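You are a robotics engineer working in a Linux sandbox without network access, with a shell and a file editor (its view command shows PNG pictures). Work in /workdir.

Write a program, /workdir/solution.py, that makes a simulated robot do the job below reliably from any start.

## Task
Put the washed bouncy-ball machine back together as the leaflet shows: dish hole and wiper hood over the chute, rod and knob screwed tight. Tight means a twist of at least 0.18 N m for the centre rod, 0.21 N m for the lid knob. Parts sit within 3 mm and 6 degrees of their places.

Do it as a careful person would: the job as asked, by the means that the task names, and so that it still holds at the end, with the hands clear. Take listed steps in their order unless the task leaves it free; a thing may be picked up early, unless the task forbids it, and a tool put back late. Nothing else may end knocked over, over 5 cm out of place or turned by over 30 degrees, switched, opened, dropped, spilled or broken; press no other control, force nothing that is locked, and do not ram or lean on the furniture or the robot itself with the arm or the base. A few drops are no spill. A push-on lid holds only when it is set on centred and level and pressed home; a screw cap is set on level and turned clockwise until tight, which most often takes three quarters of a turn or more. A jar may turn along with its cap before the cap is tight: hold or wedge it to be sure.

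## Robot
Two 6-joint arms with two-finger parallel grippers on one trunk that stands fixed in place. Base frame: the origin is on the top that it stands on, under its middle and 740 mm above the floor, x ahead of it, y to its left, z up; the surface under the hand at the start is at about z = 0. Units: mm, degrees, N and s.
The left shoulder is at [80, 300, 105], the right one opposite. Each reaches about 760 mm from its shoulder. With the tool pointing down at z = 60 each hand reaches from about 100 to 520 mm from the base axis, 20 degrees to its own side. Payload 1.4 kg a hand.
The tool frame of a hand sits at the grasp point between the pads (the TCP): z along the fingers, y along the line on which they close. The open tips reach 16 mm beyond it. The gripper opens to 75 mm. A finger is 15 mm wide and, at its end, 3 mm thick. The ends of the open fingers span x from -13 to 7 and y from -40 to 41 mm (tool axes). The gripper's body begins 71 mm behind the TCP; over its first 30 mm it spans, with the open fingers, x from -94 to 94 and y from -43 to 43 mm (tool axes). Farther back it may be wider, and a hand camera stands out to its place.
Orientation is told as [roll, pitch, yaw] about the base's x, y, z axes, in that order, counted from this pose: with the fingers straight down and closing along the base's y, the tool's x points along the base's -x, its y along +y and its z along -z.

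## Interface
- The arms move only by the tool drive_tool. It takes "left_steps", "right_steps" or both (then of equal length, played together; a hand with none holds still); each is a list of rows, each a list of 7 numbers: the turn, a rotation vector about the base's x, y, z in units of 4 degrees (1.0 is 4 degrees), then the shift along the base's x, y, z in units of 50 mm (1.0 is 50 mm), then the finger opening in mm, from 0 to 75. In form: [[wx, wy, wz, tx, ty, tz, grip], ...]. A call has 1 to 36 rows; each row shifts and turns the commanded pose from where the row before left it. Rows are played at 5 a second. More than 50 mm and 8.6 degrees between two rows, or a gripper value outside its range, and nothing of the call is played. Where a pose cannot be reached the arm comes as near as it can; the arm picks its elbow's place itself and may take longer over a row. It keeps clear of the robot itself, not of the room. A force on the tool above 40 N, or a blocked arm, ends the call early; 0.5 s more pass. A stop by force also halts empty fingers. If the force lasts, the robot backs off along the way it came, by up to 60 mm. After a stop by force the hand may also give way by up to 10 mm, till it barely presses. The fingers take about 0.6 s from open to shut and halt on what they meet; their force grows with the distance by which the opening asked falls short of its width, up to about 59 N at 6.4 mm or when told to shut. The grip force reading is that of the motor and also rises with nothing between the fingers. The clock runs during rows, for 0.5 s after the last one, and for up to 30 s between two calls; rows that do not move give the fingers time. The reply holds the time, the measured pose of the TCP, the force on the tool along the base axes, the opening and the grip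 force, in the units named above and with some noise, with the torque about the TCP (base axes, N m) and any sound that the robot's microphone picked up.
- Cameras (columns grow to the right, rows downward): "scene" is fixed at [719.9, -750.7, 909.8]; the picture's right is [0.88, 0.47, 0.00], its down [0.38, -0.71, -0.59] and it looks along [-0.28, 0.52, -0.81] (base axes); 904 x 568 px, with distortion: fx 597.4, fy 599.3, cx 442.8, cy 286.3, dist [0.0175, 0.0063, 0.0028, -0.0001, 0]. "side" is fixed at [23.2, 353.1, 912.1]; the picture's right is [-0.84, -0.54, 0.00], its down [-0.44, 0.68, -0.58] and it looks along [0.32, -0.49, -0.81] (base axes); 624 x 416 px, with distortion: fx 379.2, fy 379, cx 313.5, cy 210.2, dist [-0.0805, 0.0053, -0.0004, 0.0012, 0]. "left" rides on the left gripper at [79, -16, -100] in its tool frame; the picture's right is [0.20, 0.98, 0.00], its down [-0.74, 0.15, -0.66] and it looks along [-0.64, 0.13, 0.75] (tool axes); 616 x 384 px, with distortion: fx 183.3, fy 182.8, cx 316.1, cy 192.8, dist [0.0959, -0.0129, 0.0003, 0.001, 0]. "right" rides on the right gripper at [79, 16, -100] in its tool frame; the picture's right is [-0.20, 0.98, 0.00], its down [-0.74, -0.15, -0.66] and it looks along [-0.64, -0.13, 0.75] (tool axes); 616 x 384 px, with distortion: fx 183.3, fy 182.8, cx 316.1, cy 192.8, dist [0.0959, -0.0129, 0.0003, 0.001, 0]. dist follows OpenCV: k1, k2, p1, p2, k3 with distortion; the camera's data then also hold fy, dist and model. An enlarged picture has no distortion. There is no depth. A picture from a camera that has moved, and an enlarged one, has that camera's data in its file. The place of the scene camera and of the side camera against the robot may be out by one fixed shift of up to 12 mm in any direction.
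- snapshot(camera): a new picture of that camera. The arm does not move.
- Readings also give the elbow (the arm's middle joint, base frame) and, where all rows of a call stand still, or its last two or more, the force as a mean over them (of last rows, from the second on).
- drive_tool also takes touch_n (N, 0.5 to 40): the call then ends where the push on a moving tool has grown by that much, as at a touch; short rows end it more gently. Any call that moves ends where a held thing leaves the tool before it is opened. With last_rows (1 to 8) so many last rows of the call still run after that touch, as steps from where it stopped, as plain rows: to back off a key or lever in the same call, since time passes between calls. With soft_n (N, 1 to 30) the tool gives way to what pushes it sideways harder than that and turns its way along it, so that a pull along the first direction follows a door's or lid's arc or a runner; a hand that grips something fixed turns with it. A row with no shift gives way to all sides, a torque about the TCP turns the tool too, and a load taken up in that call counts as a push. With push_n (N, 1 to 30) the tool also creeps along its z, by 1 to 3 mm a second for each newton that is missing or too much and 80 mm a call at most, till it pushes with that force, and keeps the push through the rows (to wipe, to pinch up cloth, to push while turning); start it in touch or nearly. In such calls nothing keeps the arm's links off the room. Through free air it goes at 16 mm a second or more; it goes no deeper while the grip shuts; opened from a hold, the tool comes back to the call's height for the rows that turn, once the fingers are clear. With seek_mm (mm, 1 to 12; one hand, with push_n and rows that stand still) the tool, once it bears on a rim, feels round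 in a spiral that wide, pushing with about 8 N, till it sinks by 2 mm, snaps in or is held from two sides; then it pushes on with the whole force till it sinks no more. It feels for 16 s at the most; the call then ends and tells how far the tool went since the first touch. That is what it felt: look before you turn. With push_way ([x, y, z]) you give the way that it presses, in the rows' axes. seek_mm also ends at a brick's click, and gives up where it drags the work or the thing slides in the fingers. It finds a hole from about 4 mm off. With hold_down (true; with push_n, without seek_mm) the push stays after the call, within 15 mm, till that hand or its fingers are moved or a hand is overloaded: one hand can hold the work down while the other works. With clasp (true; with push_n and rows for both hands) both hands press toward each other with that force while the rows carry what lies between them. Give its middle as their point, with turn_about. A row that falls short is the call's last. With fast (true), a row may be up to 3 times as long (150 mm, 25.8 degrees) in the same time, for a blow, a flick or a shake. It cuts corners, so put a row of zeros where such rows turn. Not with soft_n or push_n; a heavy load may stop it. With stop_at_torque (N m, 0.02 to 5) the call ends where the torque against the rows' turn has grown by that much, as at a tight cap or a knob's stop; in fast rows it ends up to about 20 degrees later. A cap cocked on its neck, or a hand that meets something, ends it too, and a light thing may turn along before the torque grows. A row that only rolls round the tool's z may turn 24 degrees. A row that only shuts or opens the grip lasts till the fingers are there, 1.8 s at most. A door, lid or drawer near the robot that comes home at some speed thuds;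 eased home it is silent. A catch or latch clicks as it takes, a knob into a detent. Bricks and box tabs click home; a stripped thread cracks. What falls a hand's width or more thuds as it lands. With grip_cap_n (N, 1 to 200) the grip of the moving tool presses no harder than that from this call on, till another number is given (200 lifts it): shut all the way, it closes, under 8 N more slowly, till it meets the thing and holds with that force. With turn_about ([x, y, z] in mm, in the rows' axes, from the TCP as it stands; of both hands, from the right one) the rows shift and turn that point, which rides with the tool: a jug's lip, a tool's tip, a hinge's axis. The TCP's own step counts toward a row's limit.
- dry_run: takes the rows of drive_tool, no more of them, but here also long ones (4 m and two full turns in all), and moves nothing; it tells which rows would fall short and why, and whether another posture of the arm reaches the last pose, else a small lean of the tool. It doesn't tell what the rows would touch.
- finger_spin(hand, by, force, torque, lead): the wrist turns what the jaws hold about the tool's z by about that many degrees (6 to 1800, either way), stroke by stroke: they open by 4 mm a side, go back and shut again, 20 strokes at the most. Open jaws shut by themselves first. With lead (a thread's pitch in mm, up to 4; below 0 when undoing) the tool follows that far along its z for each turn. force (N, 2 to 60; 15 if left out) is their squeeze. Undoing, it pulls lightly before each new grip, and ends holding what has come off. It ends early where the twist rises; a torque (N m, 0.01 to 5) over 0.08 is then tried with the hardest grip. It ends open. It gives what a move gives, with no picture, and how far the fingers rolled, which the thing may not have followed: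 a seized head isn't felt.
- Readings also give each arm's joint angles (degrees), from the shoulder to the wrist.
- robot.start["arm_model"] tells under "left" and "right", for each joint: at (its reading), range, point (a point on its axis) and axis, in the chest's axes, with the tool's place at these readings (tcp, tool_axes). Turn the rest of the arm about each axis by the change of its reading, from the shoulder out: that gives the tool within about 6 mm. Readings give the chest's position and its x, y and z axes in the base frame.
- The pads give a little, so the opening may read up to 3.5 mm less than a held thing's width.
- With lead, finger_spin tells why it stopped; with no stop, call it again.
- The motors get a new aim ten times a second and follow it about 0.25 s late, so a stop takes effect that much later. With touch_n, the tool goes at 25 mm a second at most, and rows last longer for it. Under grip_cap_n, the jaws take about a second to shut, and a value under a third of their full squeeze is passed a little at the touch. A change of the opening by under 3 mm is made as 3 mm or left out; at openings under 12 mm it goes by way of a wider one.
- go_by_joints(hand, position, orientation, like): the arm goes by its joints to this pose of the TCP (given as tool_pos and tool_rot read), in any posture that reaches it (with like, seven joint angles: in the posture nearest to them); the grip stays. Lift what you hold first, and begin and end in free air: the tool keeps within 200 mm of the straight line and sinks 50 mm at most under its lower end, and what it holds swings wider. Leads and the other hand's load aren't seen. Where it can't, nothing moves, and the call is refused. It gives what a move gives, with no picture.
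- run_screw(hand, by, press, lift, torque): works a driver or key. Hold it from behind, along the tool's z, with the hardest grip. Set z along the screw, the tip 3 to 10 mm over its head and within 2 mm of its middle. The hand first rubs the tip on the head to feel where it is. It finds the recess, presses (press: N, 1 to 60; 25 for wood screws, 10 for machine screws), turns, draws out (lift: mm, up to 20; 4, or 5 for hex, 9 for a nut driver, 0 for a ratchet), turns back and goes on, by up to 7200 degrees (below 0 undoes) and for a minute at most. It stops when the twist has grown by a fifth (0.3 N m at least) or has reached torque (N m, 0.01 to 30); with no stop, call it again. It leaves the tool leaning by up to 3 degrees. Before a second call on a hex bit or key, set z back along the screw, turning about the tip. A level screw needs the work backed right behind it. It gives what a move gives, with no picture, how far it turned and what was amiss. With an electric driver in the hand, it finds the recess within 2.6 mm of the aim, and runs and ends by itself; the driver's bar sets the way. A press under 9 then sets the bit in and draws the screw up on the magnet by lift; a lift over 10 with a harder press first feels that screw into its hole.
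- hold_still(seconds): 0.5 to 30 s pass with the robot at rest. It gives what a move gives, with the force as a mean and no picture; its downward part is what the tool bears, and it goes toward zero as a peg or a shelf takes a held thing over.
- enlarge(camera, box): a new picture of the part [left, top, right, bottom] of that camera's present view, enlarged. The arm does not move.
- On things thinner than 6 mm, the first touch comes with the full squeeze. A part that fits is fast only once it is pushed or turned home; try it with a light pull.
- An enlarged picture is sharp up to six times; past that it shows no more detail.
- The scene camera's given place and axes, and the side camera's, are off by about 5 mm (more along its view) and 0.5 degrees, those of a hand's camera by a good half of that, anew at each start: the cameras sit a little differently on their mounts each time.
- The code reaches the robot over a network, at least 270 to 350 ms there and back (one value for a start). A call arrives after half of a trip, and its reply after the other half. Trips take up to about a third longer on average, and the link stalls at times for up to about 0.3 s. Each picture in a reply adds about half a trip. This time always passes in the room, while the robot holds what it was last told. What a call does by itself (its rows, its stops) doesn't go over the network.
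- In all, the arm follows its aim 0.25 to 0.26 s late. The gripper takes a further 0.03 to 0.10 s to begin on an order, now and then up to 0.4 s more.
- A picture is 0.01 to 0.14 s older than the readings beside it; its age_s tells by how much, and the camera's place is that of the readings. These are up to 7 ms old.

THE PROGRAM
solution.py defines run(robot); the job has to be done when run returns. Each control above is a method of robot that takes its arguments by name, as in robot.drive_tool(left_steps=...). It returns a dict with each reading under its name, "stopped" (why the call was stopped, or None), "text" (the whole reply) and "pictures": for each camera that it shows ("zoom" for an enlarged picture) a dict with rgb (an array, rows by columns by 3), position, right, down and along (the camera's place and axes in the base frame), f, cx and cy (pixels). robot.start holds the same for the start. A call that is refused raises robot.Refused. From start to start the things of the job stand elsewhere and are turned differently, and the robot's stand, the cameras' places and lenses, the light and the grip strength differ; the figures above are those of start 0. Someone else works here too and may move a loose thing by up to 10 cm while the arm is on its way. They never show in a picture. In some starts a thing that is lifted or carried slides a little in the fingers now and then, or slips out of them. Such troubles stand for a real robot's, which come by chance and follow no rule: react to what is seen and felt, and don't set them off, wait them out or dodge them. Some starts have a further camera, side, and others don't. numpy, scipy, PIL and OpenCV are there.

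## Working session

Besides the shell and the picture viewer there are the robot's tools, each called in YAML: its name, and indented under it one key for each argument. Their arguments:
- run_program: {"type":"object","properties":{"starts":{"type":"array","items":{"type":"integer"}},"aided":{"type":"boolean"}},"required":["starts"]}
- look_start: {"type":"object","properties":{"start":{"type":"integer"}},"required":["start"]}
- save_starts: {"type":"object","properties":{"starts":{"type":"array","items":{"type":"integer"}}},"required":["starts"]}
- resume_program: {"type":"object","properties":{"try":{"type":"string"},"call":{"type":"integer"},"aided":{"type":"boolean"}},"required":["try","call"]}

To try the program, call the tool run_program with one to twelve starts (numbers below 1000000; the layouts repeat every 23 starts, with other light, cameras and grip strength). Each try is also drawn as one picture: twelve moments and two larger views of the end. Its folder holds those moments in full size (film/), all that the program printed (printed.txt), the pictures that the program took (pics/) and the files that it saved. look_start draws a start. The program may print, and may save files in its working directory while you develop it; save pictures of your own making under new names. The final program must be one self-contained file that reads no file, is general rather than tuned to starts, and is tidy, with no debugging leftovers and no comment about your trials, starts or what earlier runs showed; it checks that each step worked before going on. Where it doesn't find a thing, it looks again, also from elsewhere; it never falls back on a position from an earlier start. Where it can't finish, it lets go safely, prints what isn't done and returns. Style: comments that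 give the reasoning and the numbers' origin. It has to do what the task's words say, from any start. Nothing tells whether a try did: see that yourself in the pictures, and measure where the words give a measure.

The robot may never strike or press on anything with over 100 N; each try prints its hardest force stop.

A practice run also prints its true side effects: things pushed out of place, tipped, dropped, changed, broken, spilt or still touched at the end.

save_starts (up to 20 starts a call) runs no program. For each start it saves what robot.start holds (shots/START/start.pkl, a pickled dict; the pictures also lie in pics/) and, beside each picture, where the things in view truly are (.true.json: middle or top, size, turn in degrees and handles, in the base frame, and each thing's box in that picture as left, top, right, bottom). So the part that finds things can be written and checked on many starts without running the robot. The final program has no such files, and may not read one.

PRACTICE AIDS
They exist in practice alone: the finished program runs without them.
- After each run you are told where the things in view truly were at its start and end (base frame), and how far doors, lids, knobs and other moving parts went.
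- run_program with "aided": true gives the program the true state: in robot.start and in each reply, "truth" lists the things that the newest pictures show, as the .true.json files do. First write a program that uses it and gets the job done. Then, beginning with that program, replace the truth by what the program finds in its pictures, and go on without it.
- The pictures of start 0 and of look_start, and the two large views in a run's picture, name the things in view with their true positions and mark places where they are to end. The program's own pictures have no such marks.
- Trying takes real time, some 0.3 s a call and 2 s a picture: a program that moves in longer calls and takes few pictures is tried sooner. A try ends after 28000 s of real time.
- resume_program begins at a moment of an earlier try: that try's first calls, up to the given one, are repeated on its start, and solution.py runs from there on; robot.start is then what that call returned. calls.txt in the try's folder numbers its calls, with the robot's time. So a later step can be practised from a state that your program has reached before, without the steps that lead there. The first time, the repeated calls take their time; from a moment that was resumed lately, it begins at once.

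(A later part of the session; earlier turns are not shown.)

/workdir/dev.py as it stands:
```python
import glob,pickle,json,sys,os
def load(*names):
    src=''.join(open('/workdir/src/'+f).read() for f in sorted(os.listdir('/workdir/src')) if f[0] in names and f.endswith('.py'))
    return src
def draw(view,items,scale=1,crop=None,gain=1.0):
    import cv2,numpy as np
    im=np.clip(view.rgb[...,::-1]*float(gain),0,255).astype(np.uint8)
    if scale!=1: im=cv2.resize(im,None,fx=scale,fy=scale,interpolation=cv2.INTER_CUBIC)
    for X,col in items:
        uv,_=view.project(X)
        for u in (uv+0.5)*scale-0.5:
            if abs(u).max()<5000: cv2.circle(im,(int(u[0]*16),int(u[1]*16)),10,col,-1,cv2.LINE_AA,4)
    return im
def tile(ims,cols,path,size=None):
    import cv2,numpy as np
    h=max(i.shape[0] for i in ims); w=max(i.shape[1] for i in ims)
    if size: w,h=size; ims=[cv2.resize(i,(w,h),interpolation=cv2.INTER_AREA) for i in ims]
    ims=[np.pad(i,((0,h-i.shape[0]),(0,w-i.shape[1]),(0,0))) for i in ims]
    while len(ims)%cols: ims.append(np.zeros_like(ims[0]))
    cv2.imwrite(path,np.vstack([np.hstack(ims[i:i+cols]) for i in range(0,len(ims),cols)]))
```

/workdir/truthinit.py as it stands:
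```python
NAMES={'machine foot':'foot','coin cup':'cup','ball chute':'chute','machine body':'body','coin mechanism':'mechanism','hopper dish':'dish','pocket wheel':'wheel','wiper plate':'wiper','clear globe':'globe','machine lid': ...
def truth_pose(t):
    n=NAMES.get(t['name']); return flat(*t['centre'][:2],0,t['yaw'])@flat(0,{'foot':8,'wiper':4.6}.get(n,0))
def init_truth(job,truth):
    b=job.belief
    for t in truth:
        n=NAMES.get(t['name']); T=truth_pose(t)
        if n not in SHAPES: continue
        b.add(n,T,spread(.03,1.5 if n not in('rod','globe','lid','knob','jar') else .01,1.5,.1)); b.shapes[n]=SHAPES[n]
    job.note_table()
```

run_program:
  starts: [28,5,4,16,20,9]
  aided: true

```text
start 28: the program ran to its end; ended at 80 s after 41 calls; force stops 0; side effects: bm rod is still touched; picture: runs/017_start28/film.png
truly, at the start (base frame, mm): machine foot middle [298.0, -83.0, 82.0], turned -179.0 degrees; coin cup middle [180.0, -179.0, 18.0], turned -22.0 degrees; ball chute middle [437.0, 145.0, 17.0], turned -107.0 degrees; machine body middle [601.0, -53.0, 50.0], turned -131.0 degrees; coin mechanism middle [449.0, -106.0, 27.0], turned -130.0 degrees; hopper dish middle [182.0, 123.0, 19.0], turned 180.0 degrees; pocket wheel middle [222.0, -358.0, 12.0], turned -154.0 degrees; wiper plate middle [441.0, -219.0, 12.0], turned 159.0 degrees; clear globe middle [333.0, -604.0, 50.0], turned -156.0 degrees; machine lid middle [83.0, -545.0, 16.0], turned 23.0 degrees; centre rod middle [482.0, -415.0, 58.0], turned -52.0 degrees; lid knob middle [505.0, -354.0, 10.0], turned 169.0 degrees; sealed jar of bouncy balls middle [670.0, 180.0, 61.0], turned -90.0 degrees; ball machine leaflet middle [657.0, -487.0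, 133.0], turned -91.0 degrees; red tape gun middle [229.0, 654.0, 29.0], turned 10.0 degrees
truly, at the end (base frame, mm): machine foot middle [298.0, -83.0, 83.0], turned -179.0 degrees; coin cup middle [180.0, -179.0, 18.0], turned -22.0 degrees; ball chute middle [437.0, 145.0, 17.0], turned -107.0 degrees; machine body middle [601.0, -53.0, 50.0], turned -131.0 degrees; coin mechanism middle [449.0, -106.0, 27.0], turned -130.0 degrees; hopper dish middle [182.0, 123.0, 19.0], turned 180.0 degrees; pocket wheel middle [222.0, -358.0, 12.0], turned -154.0 degrees; wiper plate middle [441.0, -219.0, 12.0], turned 159.0 degrees; clear globe middle [333.0, -604.0, 50.0], turned -156.0 degrees; machine lid middle [83.0, -545.0, 16.0], turned 23.0 degrees; centre rod middle [299.0, -91.0, 218.0], turned 64.0 degrees; lid knob middle [505.0, -354.0, 10.0], turned 169.0 degrees; red tape gun middle [229.0, 654.0, 29.0], turned 10.0 degrees
ERR n.py", line 1540, in watch
    raise Trouble("lost sight of the " + (name if there["foot"] else "machine"))
<run_path>.Trouble: lost sight of the rod

start 5: the program ran to its end; ended at 177 s after 134 calls; force stops 0; side effects: none; picture: runs/017_start5/film.png
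truly, at the start (base frame, mm): machine foot middle [298.0, -83.0, 82.0], turned -179.0 degrees; coin cup middle [180.0, -179.0, 18.0], turned -22.0 degrees; ball chute middle [437.0, 145.0, 17.0], turned -107.0 degrees; machine body middle [601.0, -53.0, 50.0], turned -131.0 degrees; coin mechanism middle [449.0, -106.0, 27.0], turned -130.0 degrees; hopper dish middle [182.0, 123.0, 19.0], turned 180.0 degrees; pocket wheel middle [222.0, -358.0, 12.0], turned -154.0 degrees; wiper plate middle [441.0, -219.0, 12.0], turned 159.0 degrees; clear globe middle [333.0, -604.0, 50.0], turned -156.0 degrees; machine lid middle [83.0, -545.0, 16.0], turned 23.0 degrees; centre rod middle [482.0, -415.0, 58.0], turned -52.0 degrees; lid knob middle [505.0, -354.0, 10.0], turned 169.0 degrees; sealed jar of bouncy balls middle [670.0, 180.0, 61.0], turned -90.0 degrees; ball machine leaflet middle [657.0, -487.0, 133.0], turned -91.0 degrees; red tape gun middle [229.0, 654.0, 29.0], turned 10.0 degrees
truly, at the end (base frame, mm): machine foot middle [298.0, -83.0, 82.0], turned -179.0 degrees; coin cup middle [297.0, -119.0, 30.0], turned -179.0 degrees; ball chute middle [437.0, 145.0, 17.0], turned -107.0 degrees; machine body middle [601.0, -53.0, 50.0], turned -131.0 degrees; coin mechanism middle [449.0, -106.0, 27.0], turned -130.0 degrees; hopper dish middle [182.0, 123.0, 19.0], turned 180.0 degrees; pocket wheel middle [222.0, -358.0, 12.0], turned -154.0 degrees; wiper plate middle [441.0, -219.0, 12.0], turned 159.0 degrees; clear globe middle [333.0, -604.0, 50.0], turned -156.0 degrees; machine lid middle [83.0, -545.0, 16.0], turned 23.0 degrees; centre rod middle [482.0, -415.0, 58.0], turned -52.0 degrees; lid knob middle [505.0, -354.0, 10.0], turned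 169.0 degrees; sealed jar of bouncy balls middle [670.0, 180.0, 61.0], turned -90.0 degrees
ERR ~~~~~~~~~~~^^^^^^
  File "solution.py", line 1598, in install
    raise Trouble("the %s isn't in" % part.name)
<run_path>.Trouble: the chute isn't in

start 4: the program ran to its end; ended at 148 s after 109 calls; force stops 0; side effects: none; picture: runs/017_start4/film.png
truly, at the start (base frame, mm): machine foot middle [378.0, -178.0, 82.0], turned -178.0 degrees; coin cup middle [256.0, -84.0, 18.0], turned -62.0 degrees; ball chute middle [534.0, -189.0, 17.0], turned 0.0 degrees; machine body middle [470.0, 186.0, 50.0], turned 134.0 degrees; coin mechanism middle [218.0, -179.0, 27.0], turned -145.0 degrees; hopper dish middle [249.0, 68.0, 19.0], turned -128.0 degrees; pocket wheel middle [272.0, -367.0, 12.0], turned 170.0 degrees; wiper plate middle [396.0, -343.0, 12.0], turned -94.0 degrees; clear globe middle [475.0, -574.0, 50.0], turned 168.0 degrees; machine lid middle [95.0, -511.0, 16.0], turned -44.0 degrees; centre rod middle [450.0, -469.0, 58.0], turned -107.0 degrees; lid knob middle [442.0, -27.0, 10.0], turned -139.0 degrees; sealed jar of bouncy balls middle [670.0, 180.0, 61.0], turned -90.0 degrees; ball machine leaflet middle [662.0, -523.0, 133.0], turned -91.0 degrees; red tape gun middle [229.0, 654.0, 29.0], turned 10.0 degrees
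truly, at the end (base frame, mm): machine foot middle [378.0, -178.0, 82.0], turned -178.0 degrees; coin cup middle [379.0, -215.0, 30.0], turned -177.0 degrees; ball chute middle [534.0, -189.0, 17.0], turned 0.0 degrees; machine body middle [470.0, 186.0, 50.0], turned 134.0 degrees; coin mechanism middle [218.0, -179.0, 27.0], turned -145.0 degrees; hopper dish middle [249.0, 68.0, 19.0], turned -128.0 degrees; pocket wheel middle [272.0, -367.0, 12.0], turned 170.0 degrees; wiper plate middle [396.0, -343.0, 12.0], turned -94.0 degrees; clear globe middle [475.0, -574.0, 50.0], turned 168.0 degrees; machine lid middle [95.0, -511.0, 16.0], turned -44.0 degrees; centre rod middle [450.0, -469.0, 58.0], turned -107.0 degrees; lid knob middle [442.0, -27.0, 10.0], turned -139.0 degrees; ball machine leaflet middle [662.0, -523.0, 133.0], turned -91.0 degrees; sealed jar of bouncy balls middle [670.0, 180.0, 61.0], turned -90.0 degrees; red tape gun middle [229.0, 654.0, 29.0], turned 10.0 degrees
ERR ~~~~~~~~~~~^^^^^^
  File "solution.py", line 1598, in install
    raise Trouble("the %s isn't in" % part.name)
<run_path>.Trouble: the chute isn't in

start 16: the program ran to its end; ended at 812 s after 381 calls; force stops 0; side effects: none; picture: runs/017_start16/film.png
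truly, at the start (base frame, mm): machine foot middle [344.0, -49.0, 82.0], turned 100.0 degrees; coin cup middle [375.0, 96.0, 18.0], turned -21.0 degrees; ball chute middle [555.0, 93.0, 17.0], turned 143.0 degrees; machine body middle [538.0, 237.0, 50.0], turned 103.0 degrees; coin mechanism middle [516.0, -1.0, 27.0], turned 152.0 degrees; hopper dish middle [205.0, 129.0, 19.0], turned 72.0 degrees; pocket wheel middle [234.0, -283.0, 12.0], turned -94.0 degrees; wiper plate middle [369.0, -270.0, 12.0], turned 156.0 degrees; clear globe middle [370.0, -565.0, 50.0], turned -109.0 degrees; machine lid middle [143.0, -496.0, 16.0], turned 43.0 degrees; centre rod middle [498.0, -279.0, 58.0], turned -87.0 degrees; lid knob middle [268.0, -432.0, 10.0], turned -95.0 degrees; ball machine leaflet middle [644.0, -347.0, 133.0], turned -92.0 degrees; sealed jar of bouncy balls middle [670.0, 280.0, 61.0], turned -90.0 degrees
truly, at the end (base frame, mm): machine foot middle [344.0, -48.0, 82.0], turned 100.0 degrees; coin cup middle [307.0, -54.0, 30.0], turned 100.0 degrees; ball chute middle [381.0, -42.0, 29.0], turned 100.0 degrees; machine body middle [335.0, -49.0, 62.0], turned 100.0 degrees; coin mechanism middle [389.0, -40.0, 83.0], turned 100.0 degrees; hopper dish middle [335.0, -49.0, 124.0], turned 100.0 degrees; pocket wheel middle [336.0, -50.0, 128.0], turned 100.0 degrees; wiper plate middle [340.0, -49.0, 142.0], turned 100.0 degrees; clear globe middle [370.0, -565.0, 50.0], turned -109.0 degrees; machine lid middle [143.0, -496.0, 16.0], turned 43.0 degrees; centre rod middle [498.0, -279.0, 58.0], turned -87.0 degrees; lid knob middle [268.0, -432.0, 10.0], turned -95.0 degrees; ball machine leaflet middle [644.0, -347.0, 133.0], turned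 -92.0 degrees

start 20: the program ran to its end; ended at 145 s after 66 calls; force stops 0; side effects: none; picture: runs/017_start20/film.png
truly, at the start (base frame, mm): machine foot middle [273.0, -102.0, 82.0], turned 83.0 degrees; coin cup middle [426.0, -160.0, 18.0], turned 80.0 degrees; ball chute middle [472.0, -29.0, 17.0], turned 42.0 degrees; machine body middle [403.0, 334.0, 50.0], turned -139.0 degrees; coin mechanism middle [464.0, 150.0, 27.0], turned 140.0 degrees; hopper dish middle [294.0, 113.0, 19.0], turned 74.0 degrees; pocket wheel middle [230.0, -282.0, 12.0], turned -93.0 degrees; wiper plate middle [343.0, -310.0, 12.0], turned -25.0 degrees; clear globe middle [297.0, -513.0, 50.0], turned -102.0 degrees; machine lid middle [84.0, -489.0, 16.0], turned 14.0 degrees; centre rod middle [472.0, -400.0, 58.0], turned -92.0 degrees; lid knob middle [570.0, 41.0, 10.0], turned -163.0 degrees; ball machine leaflet middle [640.0, -332.0, 133.0], turned -93.0 degrees; sealed jar of bouncy balls middle [670.0, 280.0, 61.0], turned -90.0 degrees
truly, at the end (base frame, mm): machine foot middle [273.0, -102.0, 82.0], turned 83.0 degrees; coin cup middle [236.0, -98.0, 30.0], turned 82.0 degrees; ball chute middle [477.0, -29.0, 17.0], turned 44.0 degrees; machine body middle [403.0, 334.0, 50.0], turned -139.0 degrees; coin mechanism middle [464.0, 150.0, 27.0], turned 140.0 degrees; hopper dish middle [294.0, 113.0, 19.0], turned 74.0 degrees; pocket wheel middle [230.0, -282.0, 12.0], turned -93.0 degrees; wiper plate middle [343.0, -310.0, 12.0], turned -25.0 degrees; clear globe middle [297.0, -513.0, 50.0], turned -102.0 degrees; machine lid middle [84.0, -489.0, 16.0], turned 14.0 degrees; centre rod middle [472.0, -400.0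, 58.0], turned -92.0 degrees; lid knob middle [570.0, 41.0, 10.0], turned -163.0 degrees; ball machine leaflet middle [640.0, -332.0, 133.0], turned -93.0 degrees; sealed jar of bouncy balls middle [670.0, 280.0, 61.0], turned -90.0 degrees
ERR .Trouble: the left arm was stopped on its way: stopped in row 6 (left hand): the held thing left the tool; the commanded pose is now the measured one

start 9: the program ran to its end; ended at 69 s after 66 calls; force stops 0; side effects: none; picture: runs/017_start9/film.png
truly, at the start (base frame, mm): machine foot middle [311.0, 57.0, 82.0], turned -96.0 degrees; coin cup middle [250.0, 354.0, 18.0], turned 73.0 degrees; ball chute middle [210.0, 189.0, 17.0], turned -10.0 degrees; machine body middle [547.0, 163.0, 50.0], turned -147.0 degrees; coin mechanism middle [307.0, 217.0, 27.0], turned -136.0 degrees; hopper dish middle [469.0, 432.0, 19.0], turned -47.0 degrees; pocket wheel middle [113.0, -120.0, 12.0], turned 163.0 degrees; wiper plate middle [285.0, -95.0, 12.0], turned 90.0 degrees; clear globe middle [410.0, -247.0, 50.0], turned -5.0 degrees; machine lid middle [240.0, -322.0, 16.0], turned 96.0 degrees; centre rod middle [493.0, -126.0, 58.0], turned -73.0 degrees; lid knob middle [511.0, -177.0, 10.0], turned -72.0 degrees; ball machine leaflet middle [656.0, -186.0, 133.0], turned -93.0 degrees; sealed jar of bouncy balls middle [670.0, 480.0, 61.0], turned -90.0 degrees
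truly, at the end (base frame, mm): machine foot middle [311.0, 57.0, 82.0], turned -96.0 degrees; coin cup middle [250.0, 354.0, 18.0], turned 73.0 degrees; ball chute middle [210.0, 189.0, 17.0], turned -10.0 degrees; machine body middle [547.0, 163.0, 50.0], turned -147.0 degrees; coin mechanism middle [307.0, 217.0, 27.0], turned -136.0 degrees; hopper dish middle [469.0, 432.0, 19.0], turned -47.0 degrees; pocket wheel middle [113.0, -120.0, 12.0], turned 163.0 degrees; wiper plate middle [285.0, -95.0, 12.0], turned 90.0 degrees; clear globe middle [410.0, -247.0, 50.0], turned -5.0 degrees; machine lid middle [240.0, -322.0, 16.0], turned 96.0 degrees; centre rod middle [493.0, -126.0, 58.0], turned -73.0 degrees; lid knob middle [511.0, -177.0, 10.0], turned -72.0 degrees; sealed jar of bouncy balls middle [670.0, 480.0, 61.0], turned -90.0 degrees
ERR   ~~~~~~~~~~~^^^^^^
  File "solution.py", line 1598, in install
    raise Trouble("the %s isn't in" % part.name)
<run_path>.Trouble: the cup isn't in
```

```bash
cd /workdir; grep -h "!!" runs/017_start{5,4,9}/log.txt | cut -c1-150 | awk '{k=$3$5$6} c[k]++<2' | head -14; tail -32 runs/017_start28/log.txt | head -16| cut -c1-210; grep -B7 -A3 "held thing" runs/017_start20/log.txt | head -12 | cut -c1-200
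```

```text
 see #52 left 0.7s chut!! 0.32/298 err[ 1.   1.7 -0.6] yaw1.1 tilt0.0/0.0 
!! TROUBLE in approach: Moved('chute')
 see #60 left 0.6s body!! 0.28/528; mech 0.42/391; wipe!! 0.32/59; jar!! 0.25/374 
 see #61 left 0.2s body!! 0.22/531 err[0.4 0.1 0.2] yaw0.3 tilt0.1/0.0 
 see #62 left 0.1s wipe!! 0.21/373 err[-0.6  0.3 -0.4] yaw0.1 tilt0.0/0.0 
 see #63 left 0.1s jar!! 0.29/363 err[1.5 2.6 0. ] yaw0.0 tilt0.2/0.0 
!! TROUBLE in approach: Moved('a part')
 see #78 left 0.1s chut!! 0.25/271 err[ 0.5  0.3 -0.5] yaw-2.4 tilt0.0/0.0 
!! TROUBLE in approach: Moved('chute')
 see #85 left 0.6s body 0.42/443; mech!! 0.35/324; jar!! 0.29/342 
 see #86 left 0.1s mech!! 0.29/321 err[ 0.9 -0.5 -0.1] yaw2.4 tilt0.0/0.0 
 see #87 left 0.1s jar!! 0.25/326 err[0. 0. 0.] yaw0.0 tilt0.0/0.0 
!! TROUBLE in approach: Moved('a part')
 see #98 left 0.1s chut!! 0.33/248 err[-0.5 -0.5 -0.5] yaw-2.3 tilt0.0/0.0 
 see #27 right 0.1s rod 0.73/246 err[-1.2 -1.4 -0.5] yaw-0.0 tilt0.0/0.0 
  #28 t52 driv r n10  [479.2, -413.1, 37.0] F [-0.2, 0.1, 0.9] M [0.02, 0.0, 0.02] w 26.2  
 see #29 right 0.1s rod 0.73/246 err[-1.2 -1.4 -0.5] yaw-0.0 tilt0.0/0.0 
  #30 t55 driv r n3  [479.3, -413.0, 36.6] F [1.2, -0.4, 0.3] M [0.0, 0.03, 0.03] w 6.9  
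  #31 t58 driv r n13  [477.9, -414.5, 70.3] F [6.4, -0.5, -1.3] M [-0.01, 0.04, -0.08] w 7.0  
 see #32 right 0.1s rod 0.35/180 err[-0.4  1.1 10.1] yaw-6.5 tilt1.9/0.0 
>> approach #32 right  foot
  #33 t61 driv r n5  [477.5, -412.9, 87.2] F [-0.1, -0.2, -0.9] M [0.03, 0.01, -0.02] w 7.0  
  #34 t69 driv r n36  [333.0, -110.5, 229.8] F [-1.1, -2.0, -3.4] M [0.04, -0.05, -0.02] w 7.0  
  #35 t71 driv r n6  [310.4, -94.3, 234.3] F [1.7, 0.3, -0.4] M [0.01, 0.01, -0.02] w 7.0  
 see #36 right 0.1s foot 0.75/195 TRUE [-8.9  0.2 33.5] yaw 5 tilt 0 (#36) BELIEF [-9.2  0.7 42.9 -1.   0.8  1.6]
 see #37 right 0.3s jar 0.47/510 
  #38 t74 driv r n4  [304.0, -93.9, 232.4] F [-0.1, 0.8, -0.7] M [-0.09, -0.03, -0.12] w 7.0  
 see #39 right 0.2s rod 0.45/182; foot 0.75/149 TRUE [-0.9 -2.  31.5] yaw 6 tilt 1 (#39) BELIEF [-0.3 -0.7 41.8  0.7 -1.4  1.4]
  #40 t79 driv r n15  [303.0, -94.4, 208.3] F [0.6, 0.6, -0.2] M [-0.13, -0.56, -0.09] w 7.0  
 see #41 right 0.4s rod!! 0.35/182; foot 0.71/80 TRUE [-0.9  0.   7.5] yaw 3 tilt 0 (#41) BELIEF [ 1.2  1.6 16.6  0.3  0.3  0.6]
  #61 t136 driv l n11  [467.8, -31.6, 35.7] F [2.3, -1.2, 0.6] M [0.06, 0.04, 0.01] w 56.1  
 see #62 left 0.1s chut 0.88/363 err[-0.8  0.8 -0.5] yaw-1.3 tilt0.1/0.0 
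  #63 t138 driv l n3  [467.0, -30.9, 35.5] F [-2.3, 1.2, 0.1] M [-0.02, -0.02, 0.01] w 37.4  
  #64 t142 driv l n13  [468.3, -30.8, 78.0] F [4.9, -5.0, 2.2] M [0.01, 0.02, 0.0] w 37.4  
 see #65 left 0.1s chut 0.85/351 err[-0.3  0.1 -0.3] yaw-1.2 tilt0.9/1.0 
>> put_down #65 chute
>> approach #65 left  
  #66 t145 driv l n12  [472.5, -34.3, 145.8] F [-2.8, 1.5, -1.5] M [-0.02, -0.02, 0.02] w 0.0 stopped in row 6 (left hand): the held thing left the tool; the commanded pose is now the measured one 
     TEXT stopped in row 6 (left hand): the held thing left the tool; the commanded pose is now the measured one
!! TROUBLE in approach: Trouble('the left arm was stopped on its way: stopped in row 6 (left hand): the held thing left the tool; the commanded pose is now the measured one')
Traceback (most recent call last):
  File "solution.py", line 1789, in run
```

```bash
cd /workdir; grep "see #" runs/017_start5/log.txt | sed -n '1,6p' | cut -c1-330; cat > sheet2.py <<'E'
import sys,dev,cv2
# usage: python3 sheet2.py cols run:n,n,n ...
ims=[]
for a in sys.argv[2:]:
    r,ns=a.split(':')
    for n in ns.split(','):
        im=cv2.imread('/workdir/runs/%s/o/%04d.jpg'%(r.replace('_','_start'),int(n))); im=cv2.resize(im,(616,384)); cv2.putText(im,r+' '+n,(4,16),0,.55,(255,255,255),2); ims.append(im)
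dev.tile(ims,int(sys.argv[1]),'/workdir/view/a.png')
E
python3 sheet2.py 3 017_5:13,52,61 017_28:29,32,41
```

```text
 see #9 left 0.1s left 0.82/294  
 see #10 right 0.1s righ 0.71/294  
 see #11 scene 1.5s foot 0.82/744 err[-1.6 -0.1  0.3] yaw-0.3 tilt0.0/0.0; cup 0.83/472; chut 0.78/412; body 0.84/583; mech 0.70/452; dish 0.74/497; whee 0.89/645; wipe 0.79/486; glob 0.60/1000; lid 0.88/611; rod 0.89/254; knob 0.71/137; jar 0.48/469; leaf 0.78/407 
 see #12 right 0.7s foot? 0.00/0 err[-1.6 -0.1  0.3] yaw-0.3 tilt0.0/0.0; cup? 0.00/0; chut? 0.00/0; body? 0.00/0; mech? 0.00/0; dish? 0.00/0; whee? 0.00/0; wipe? 0.00/0; glob 0.80/211; lid? 0.00/0; rod? 0.00/0; knob? 0.00/0; jar? 0.00/0; leaf 0.93/170 
 see #13 left 0.1s foot? 0.00/0 err[-1.6 -0.1  0.3] yaw-0.3 tilt0.0/0.0; cup? 0.00/0; chut? 0.00/0; body? 0.00/0; mech? 0.00/0; dish? 0.00/0; whee? 0.00/0; wipe? 0.00/0; glob? 0.00/0; lid? 0.00/0; rod? 0.00/0; knob? 0.00/0; jar? 0.00/0; leaf? 0.00/0 
 see #14 side 0.8s foot 0.70/718 err[-1.2  0.7  0.2] yaw-0.3 tilt0.0/0.0; cup 0.83/472; chut 0.71/442; body 0.76/721; mech 0.68/494; dish 0.71/543; whee 0.74/630; wipe 0.78/439; glob 0.74/1000; lid 0.74/603; rod 0.84/256; knob 0.76/164; jar 0.85/173; leaf 0.70/577 
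```

View /workdir/view/a.png

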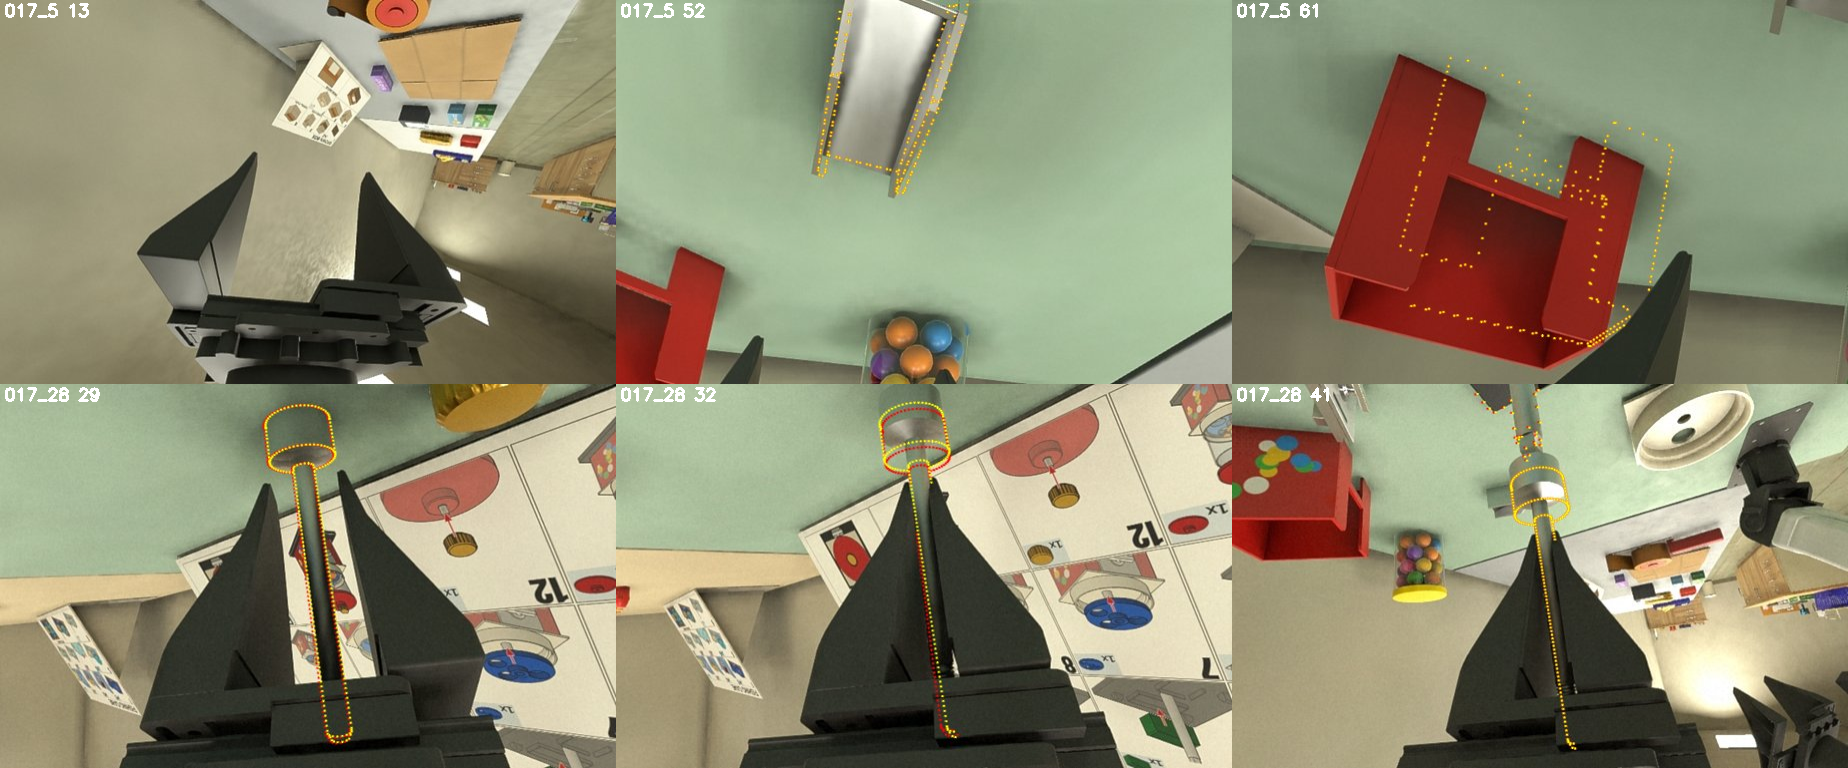

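```bash
cd /workdir; awk '/>> insert/{p=1} />> release/{p=0} p' runs/017_start16/log.txt | grep -v "driv\|approach" | sed 's/ see //; s/left [0-9.]*s//; s/right [0-9.]*s//; s/(#[0-9]*)//' | awk '{gsub(/; (cup|chut|body|mech|dish|whee)\??!*  *[0-9.\/]*/,""); print}' | cut -c1-150 | grep -v "^#[0-9]* *$" | head -70
```

```text
>> insert #28 cup
#33  foot 0.72/519 TRUE [ -1.1   2.8 194.1] yaw -1 tilt 22  BELIEF [ -7.6   0.6 195.5   0.7  -8.1  19.7]
#36  cup 0.86/213; foot 0.58/208 TRUE [-2.3  2.  32.1] yaw -1 tilt 1  BELIEF [-3.3  2.  31.7 -1.1 -0.6  0.8]
#39  cup 0.85/194; foot 0.55/184 TRUE [ 1.3 -0.7 15.1] yaw 0 tilt 0  BELIEF [ 0.7 -0.3 15.   0.3 -0.2  0.4]
#41  cup 0.84/193; foot 0.57/178 TRUE [ 1.5  0.3 11.1] yaw 0 tilt 0  BELIEF [ 0.8 -0.1 11.4  0.3 -0.   0.4]
#43  cup 0.84/182; foot 0.55/183 TRUE [ 1.3 -0.7 13.1] yaw 0 tilt 0  BELIEF [ 0.2 -0.3 13.1  0.2  0.1  0.5]
>> sway #47 cup   
#49  cup 0.85/179; foot 0.54/157 TRUE [1.5 0.3 0.1] yaw 0 tilt 0  BELIEF [-0.1 -0.9  0.9  0.2 -1.2  0.4]
<< insert [-0.22 -1.21  0.23  0.89  0.1   0.88]
   cup TRUE [1.5 0.3 0.1] yaw 0 tilt 0 
>> insert #106 chute
#109  foot 0.71/227 TRUE [  4.7  -5.9 187.5] yaw 3 tilt 30  BELIEF [  8.8 -13.3 190.1   0.2 -25.7 -14.7]
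#110  jar 0.46/467 
#112  chut 0.75/217; foot 0.77/168 TRUE [-0.6 -7.  30.5] yaw -1 tilt 1  BELIEF [-0.7 -7.2 30.4 -0.3 -1.1 -1.1]
#115  chut 0.83/211; foot 0.83/147 TRUE [-0.2  1.1  7.5] yaw 0 tilt 1  BELIEF [-0.8  1.5  8.  -0.1  0.9  0.6]
#117  chut 0.84/212; foot 0.80/152 TRUE [ 0.8  0.9 13.5] yaw 0 tilt 0  BELIEF [ 0.7  0.4 13.9 -0.1 -0.  -0.2]
>> sway #121 chute   
#123  chut 0.83/210; foot 0.81/150 TRUE [ 0.6 -0.1  0.5] yaw 0 tilt 0  BELIEF [ 0.7 -1.1  0.1  0.7 -0.3 -0.3]
<< insert [ 0.35 -0.26  0.67  0.94  0.86  0.13]
   chute TRUE [ 0.6 -0.1  0.5] yaw 0 tilt 0 
>> insert #139 body
#142 scene 0.3s foot 0.78/511 TRUE [  6.3  -1.  169. ] yaw 0 tilt 0  BELIEF [  4.   -0.4 170.5  -0.1  -0.4   0.2]
#145  body 0.94/392; foot? 0.00/0 TRUE [  3.4  -0.5 165. ] yaw 0 tilt 1  BELIEF [  2.2   0.5 166.1  -0.2   0.1  -0.1]
#148  body 0.94/379; foot 0.78/79 TRUE [ 1.7  1.8 35. ] yaw -1 tilt 1  BELIEF [-0.5  2.5 35.2  0.2  0.5 -0.1]
#150  body 0.94/380; foot 0.89/78 TRUE [ 1.7  1.8 38. ] yaw 0 tilt 1  BELIEF [ 1.   1.3 38.   0.2  0.4  0.2]
#152  body 0.94/381; foot 0.84/80 TRUE [ 1.6  0.9 39. ] yaw 0 tilt 1  BELIEF [ 0.3  0.7 39.1  0.1  0.2  0.4]
#158  body 0.94/378; foot 0.87/106 TRUE [ 2.5  0.7 19. ] yaw 0 tilt 0  BELIEF [ 1.4 -0.4 19.2  0.1 -0.4  0.3]
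>> sway #164 body   
#166  body 0.95/376; foot 0.95/83 TRUE [0.6 1.  0. ] yaw 0 tilt 0  BELIEF [-0.5 -0.1 -0.1  0.  -0.3  0.2]
<< insert [-0.16 -0.31  0.01  0.21 -0.52 -0.1 ]
   body TRUE [0.6 1.  0. ] yaw 0 tilt 0 
>> insert #185 mechanism
#188  foot 0.68/61 TRUE [ -1.3  -6.7 143. ] yaw 0 tilt 10  BELIEF [ -5.   -9.3 144.    0.9  -6.3   7.9]
#191  mech 0.72/325; foot 0.80/161 TRUE [-0.1  0.2 83. ] yaw 0 tilt 0  BELIEF [-0.2  0.6 83.  -0.3 -0.2  0.4]
#194  mech 0.69/325; foot 0.79/158 TRUE [ 1.  1. 56.] yaw 0 tilt 1  BELIEF [ 1.2  1.8 56.5 -0.2  0.4 -0.3]
#196  mech 0.69/325; foot 0.80/160 TRUE [ 0.1  1.1 61. ] yaw 0 tilt 0  BELIEF [ 0.1  1.5 61.2 -0.1  0.3  0. ]
#198  mech 0.70/325; foot 0.81/160 TRUE [ 0.9 -0.  61. ] yaw 0 tilt 0  BELIEF [ 0.2  0.2 61.1 -0.1 -0.  -0.1]
>> sway #213 mechanism   
#215  mech 0.69/109; foot 0.87/42 TRUE [0.1 1.1 0. ] yaw 0 tilt 0  BELIEF [-0.3  1.  -0.1 -0.4  0.   0.4]
<< insert [-0.4  -0.04 -0.35 -0.91 -0.44 -0.11]
   mechanism TRUE [0.1 1.1 0. ] yaw 0 tilt 0 
>> insert #234 dish
#237  foot 0.48/205 TRUE [ 0.1  4.2 85. ] yaw 0 tilt 0  BELIEF [ 0.7  2.7 85.6  0.  -0.   0. ]
#238  foot 0.44/205 
#239  dish 0.74/394; foot 0.47/202 TRUE [ 0.1  4.2 85. ] yaw 0 tilt 0  BELIEF [ 0.9  3.3 85.6 -0.3  0.2 -0.1]
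#242  dish 0.74/394; foot 0.47/182 TRUE [ 0.1 -1.9 61. ] yaw 0 tilt 0  BELIEF [ 0.  -2.2 61.3  0.1  0.4  0.2]
#244  dish 0.74/394; foot 0.46/184 TRUE [-2.6  0.6 64. ] yaw 0 tilt 0  BELIEF [-1.6 -0.1 64.   0.1  0.3 -0. ]
#246  dish 0.73/394; foot 0.52/181 TRUE [ 0.4  0.1 65. ] yaw 0 tilt 1  BELIEF [ 0.9 -0.6 65.6  0.3  0.1 -0.5]
>> sway #255 dish   
#260  dish 0.74/372; foot 0.67/106 TRUE [ 0.4  0.1 11. ] yaw 0 tilt 0  BELIEF [ 0.5  0.1 11.1 -0.   0.4 -0.1]
>> sway #264 dish   
#266  dish 0.75/362; foot 0.69/70 TRUE [0.6 1.  0. ] yaw 0 tilt 0  BELIEF [ 0.6  0.7  0.1  0.3 -0.  -0. ]
<< insert [ 0.03 -0.01  0.29 -0.77  0.43  0.15]
   dish TRUE [0.6 1.  0. ] yaw 0 tilt 0 
>> insert #312 wheel
#314  foot 0.70/53 TRUE [ 0.9  3.  97.1] yaw 0 tilt 1  BELIEF [ 0.7  2.4 97.4  0.3 -0.5 -0.1]
#315  jar 0.46/526 
#317  whee 0.92/580; foot 0.00/0 TRUE [ 0.4  0.1 70.1] yaw -1 tilt 0  BELIEF [ 0.5 -0.8 71.1  0.1  0.2  0.1]
#320  whee 0.93/581; foot 0.00/0 TRUE [-1.7 -0.6 53.1] yaw -1 tilt 0  BELIEF [-1.  -1.1 53.3 -0.1  0.2  0.1]
#322  whee 0.93/580; foot 0.00/0 TRUE [-1.6  0.4 52.1] yaw -1 tilt 0  BELIEF [-0.8  0.3 52.3 -0.   0.1 -0.3]
#324  whee 0.93/582; foot 0.00/0 TRUE [-1.6  0.4 53.1] yaw -1 tilt 0  BELIEF [-0.7  0.  53.4  0.1  0.1 -0.3]
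#333  whee 0.91/570; foot 0.85/13 TRUE [-0.6  0.2 17.1] yaw -1 tilt 0  BELIEF [-0.5 -0.2 17.8  0.   0.   0.1]
>> sway #338 wheel   
#340  whee 0.90/394; foot 0.67/43 TRUE [0.4 0.1 0.1] yaw 0 tilt 0  BELIEF [ 0.4 -0.   1.   0.3  0.  -0.1]
<< insert [ 0.06  0.05  0.33 -0.06  0.39  0.99]
   wheel TRUE [0.4 0.1 0.1] yaw 0 tilt 0 
>> insert #355 wiper
#358  foot 0.55/26 TRUE [-1.1  1.9 48.5] yaw 0 tilt 1  BELIEF [-0.1  2.2 49.3  0.2  1.2 -0.3]
#359  foot 0.47/26; jar 0.49/508 
#361  wipe 0.83/335; foot 0.49/33 TRUE [ 0.5 -0.4 49.5] yaw 0 tilt 0  BELIEF [ 1.7 -0.7 49.5  0.4  0.3 -0.2]
```

```bash
cd /workdir; wc -l src/*.py *.py
```

```text
    82 src/a_geo.py
    97 src/b_kin.py
   139 src/c_shape.py
   101 src/d_parts.py
   100 src/e_view.py
   229 src/f_fit.py
   166 src/g_room.py
   134 src/h_plan.py
   158 src/i_rig.py
   174 src/j_room.py
   218 src/k_job.py
    45 armfit.py
    47 armmodel.py
    39 calib0.py
    31 data0.py
   130 dbg.py
    20 dev.py
    93 dims.py
    52 fingerfit.py
     6 mk.py
    40 mock.py
    23 plantest.py
    54 prog_aided.py
    24 prog_dry.py
    28 prog_fr.py
    10 prog_r.py
    30 pt.py
    22 replay.py
    12 sheet.py
     8 sheet2.py
  1792 solution.py
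    10 truthinit.py
  4114 total
```

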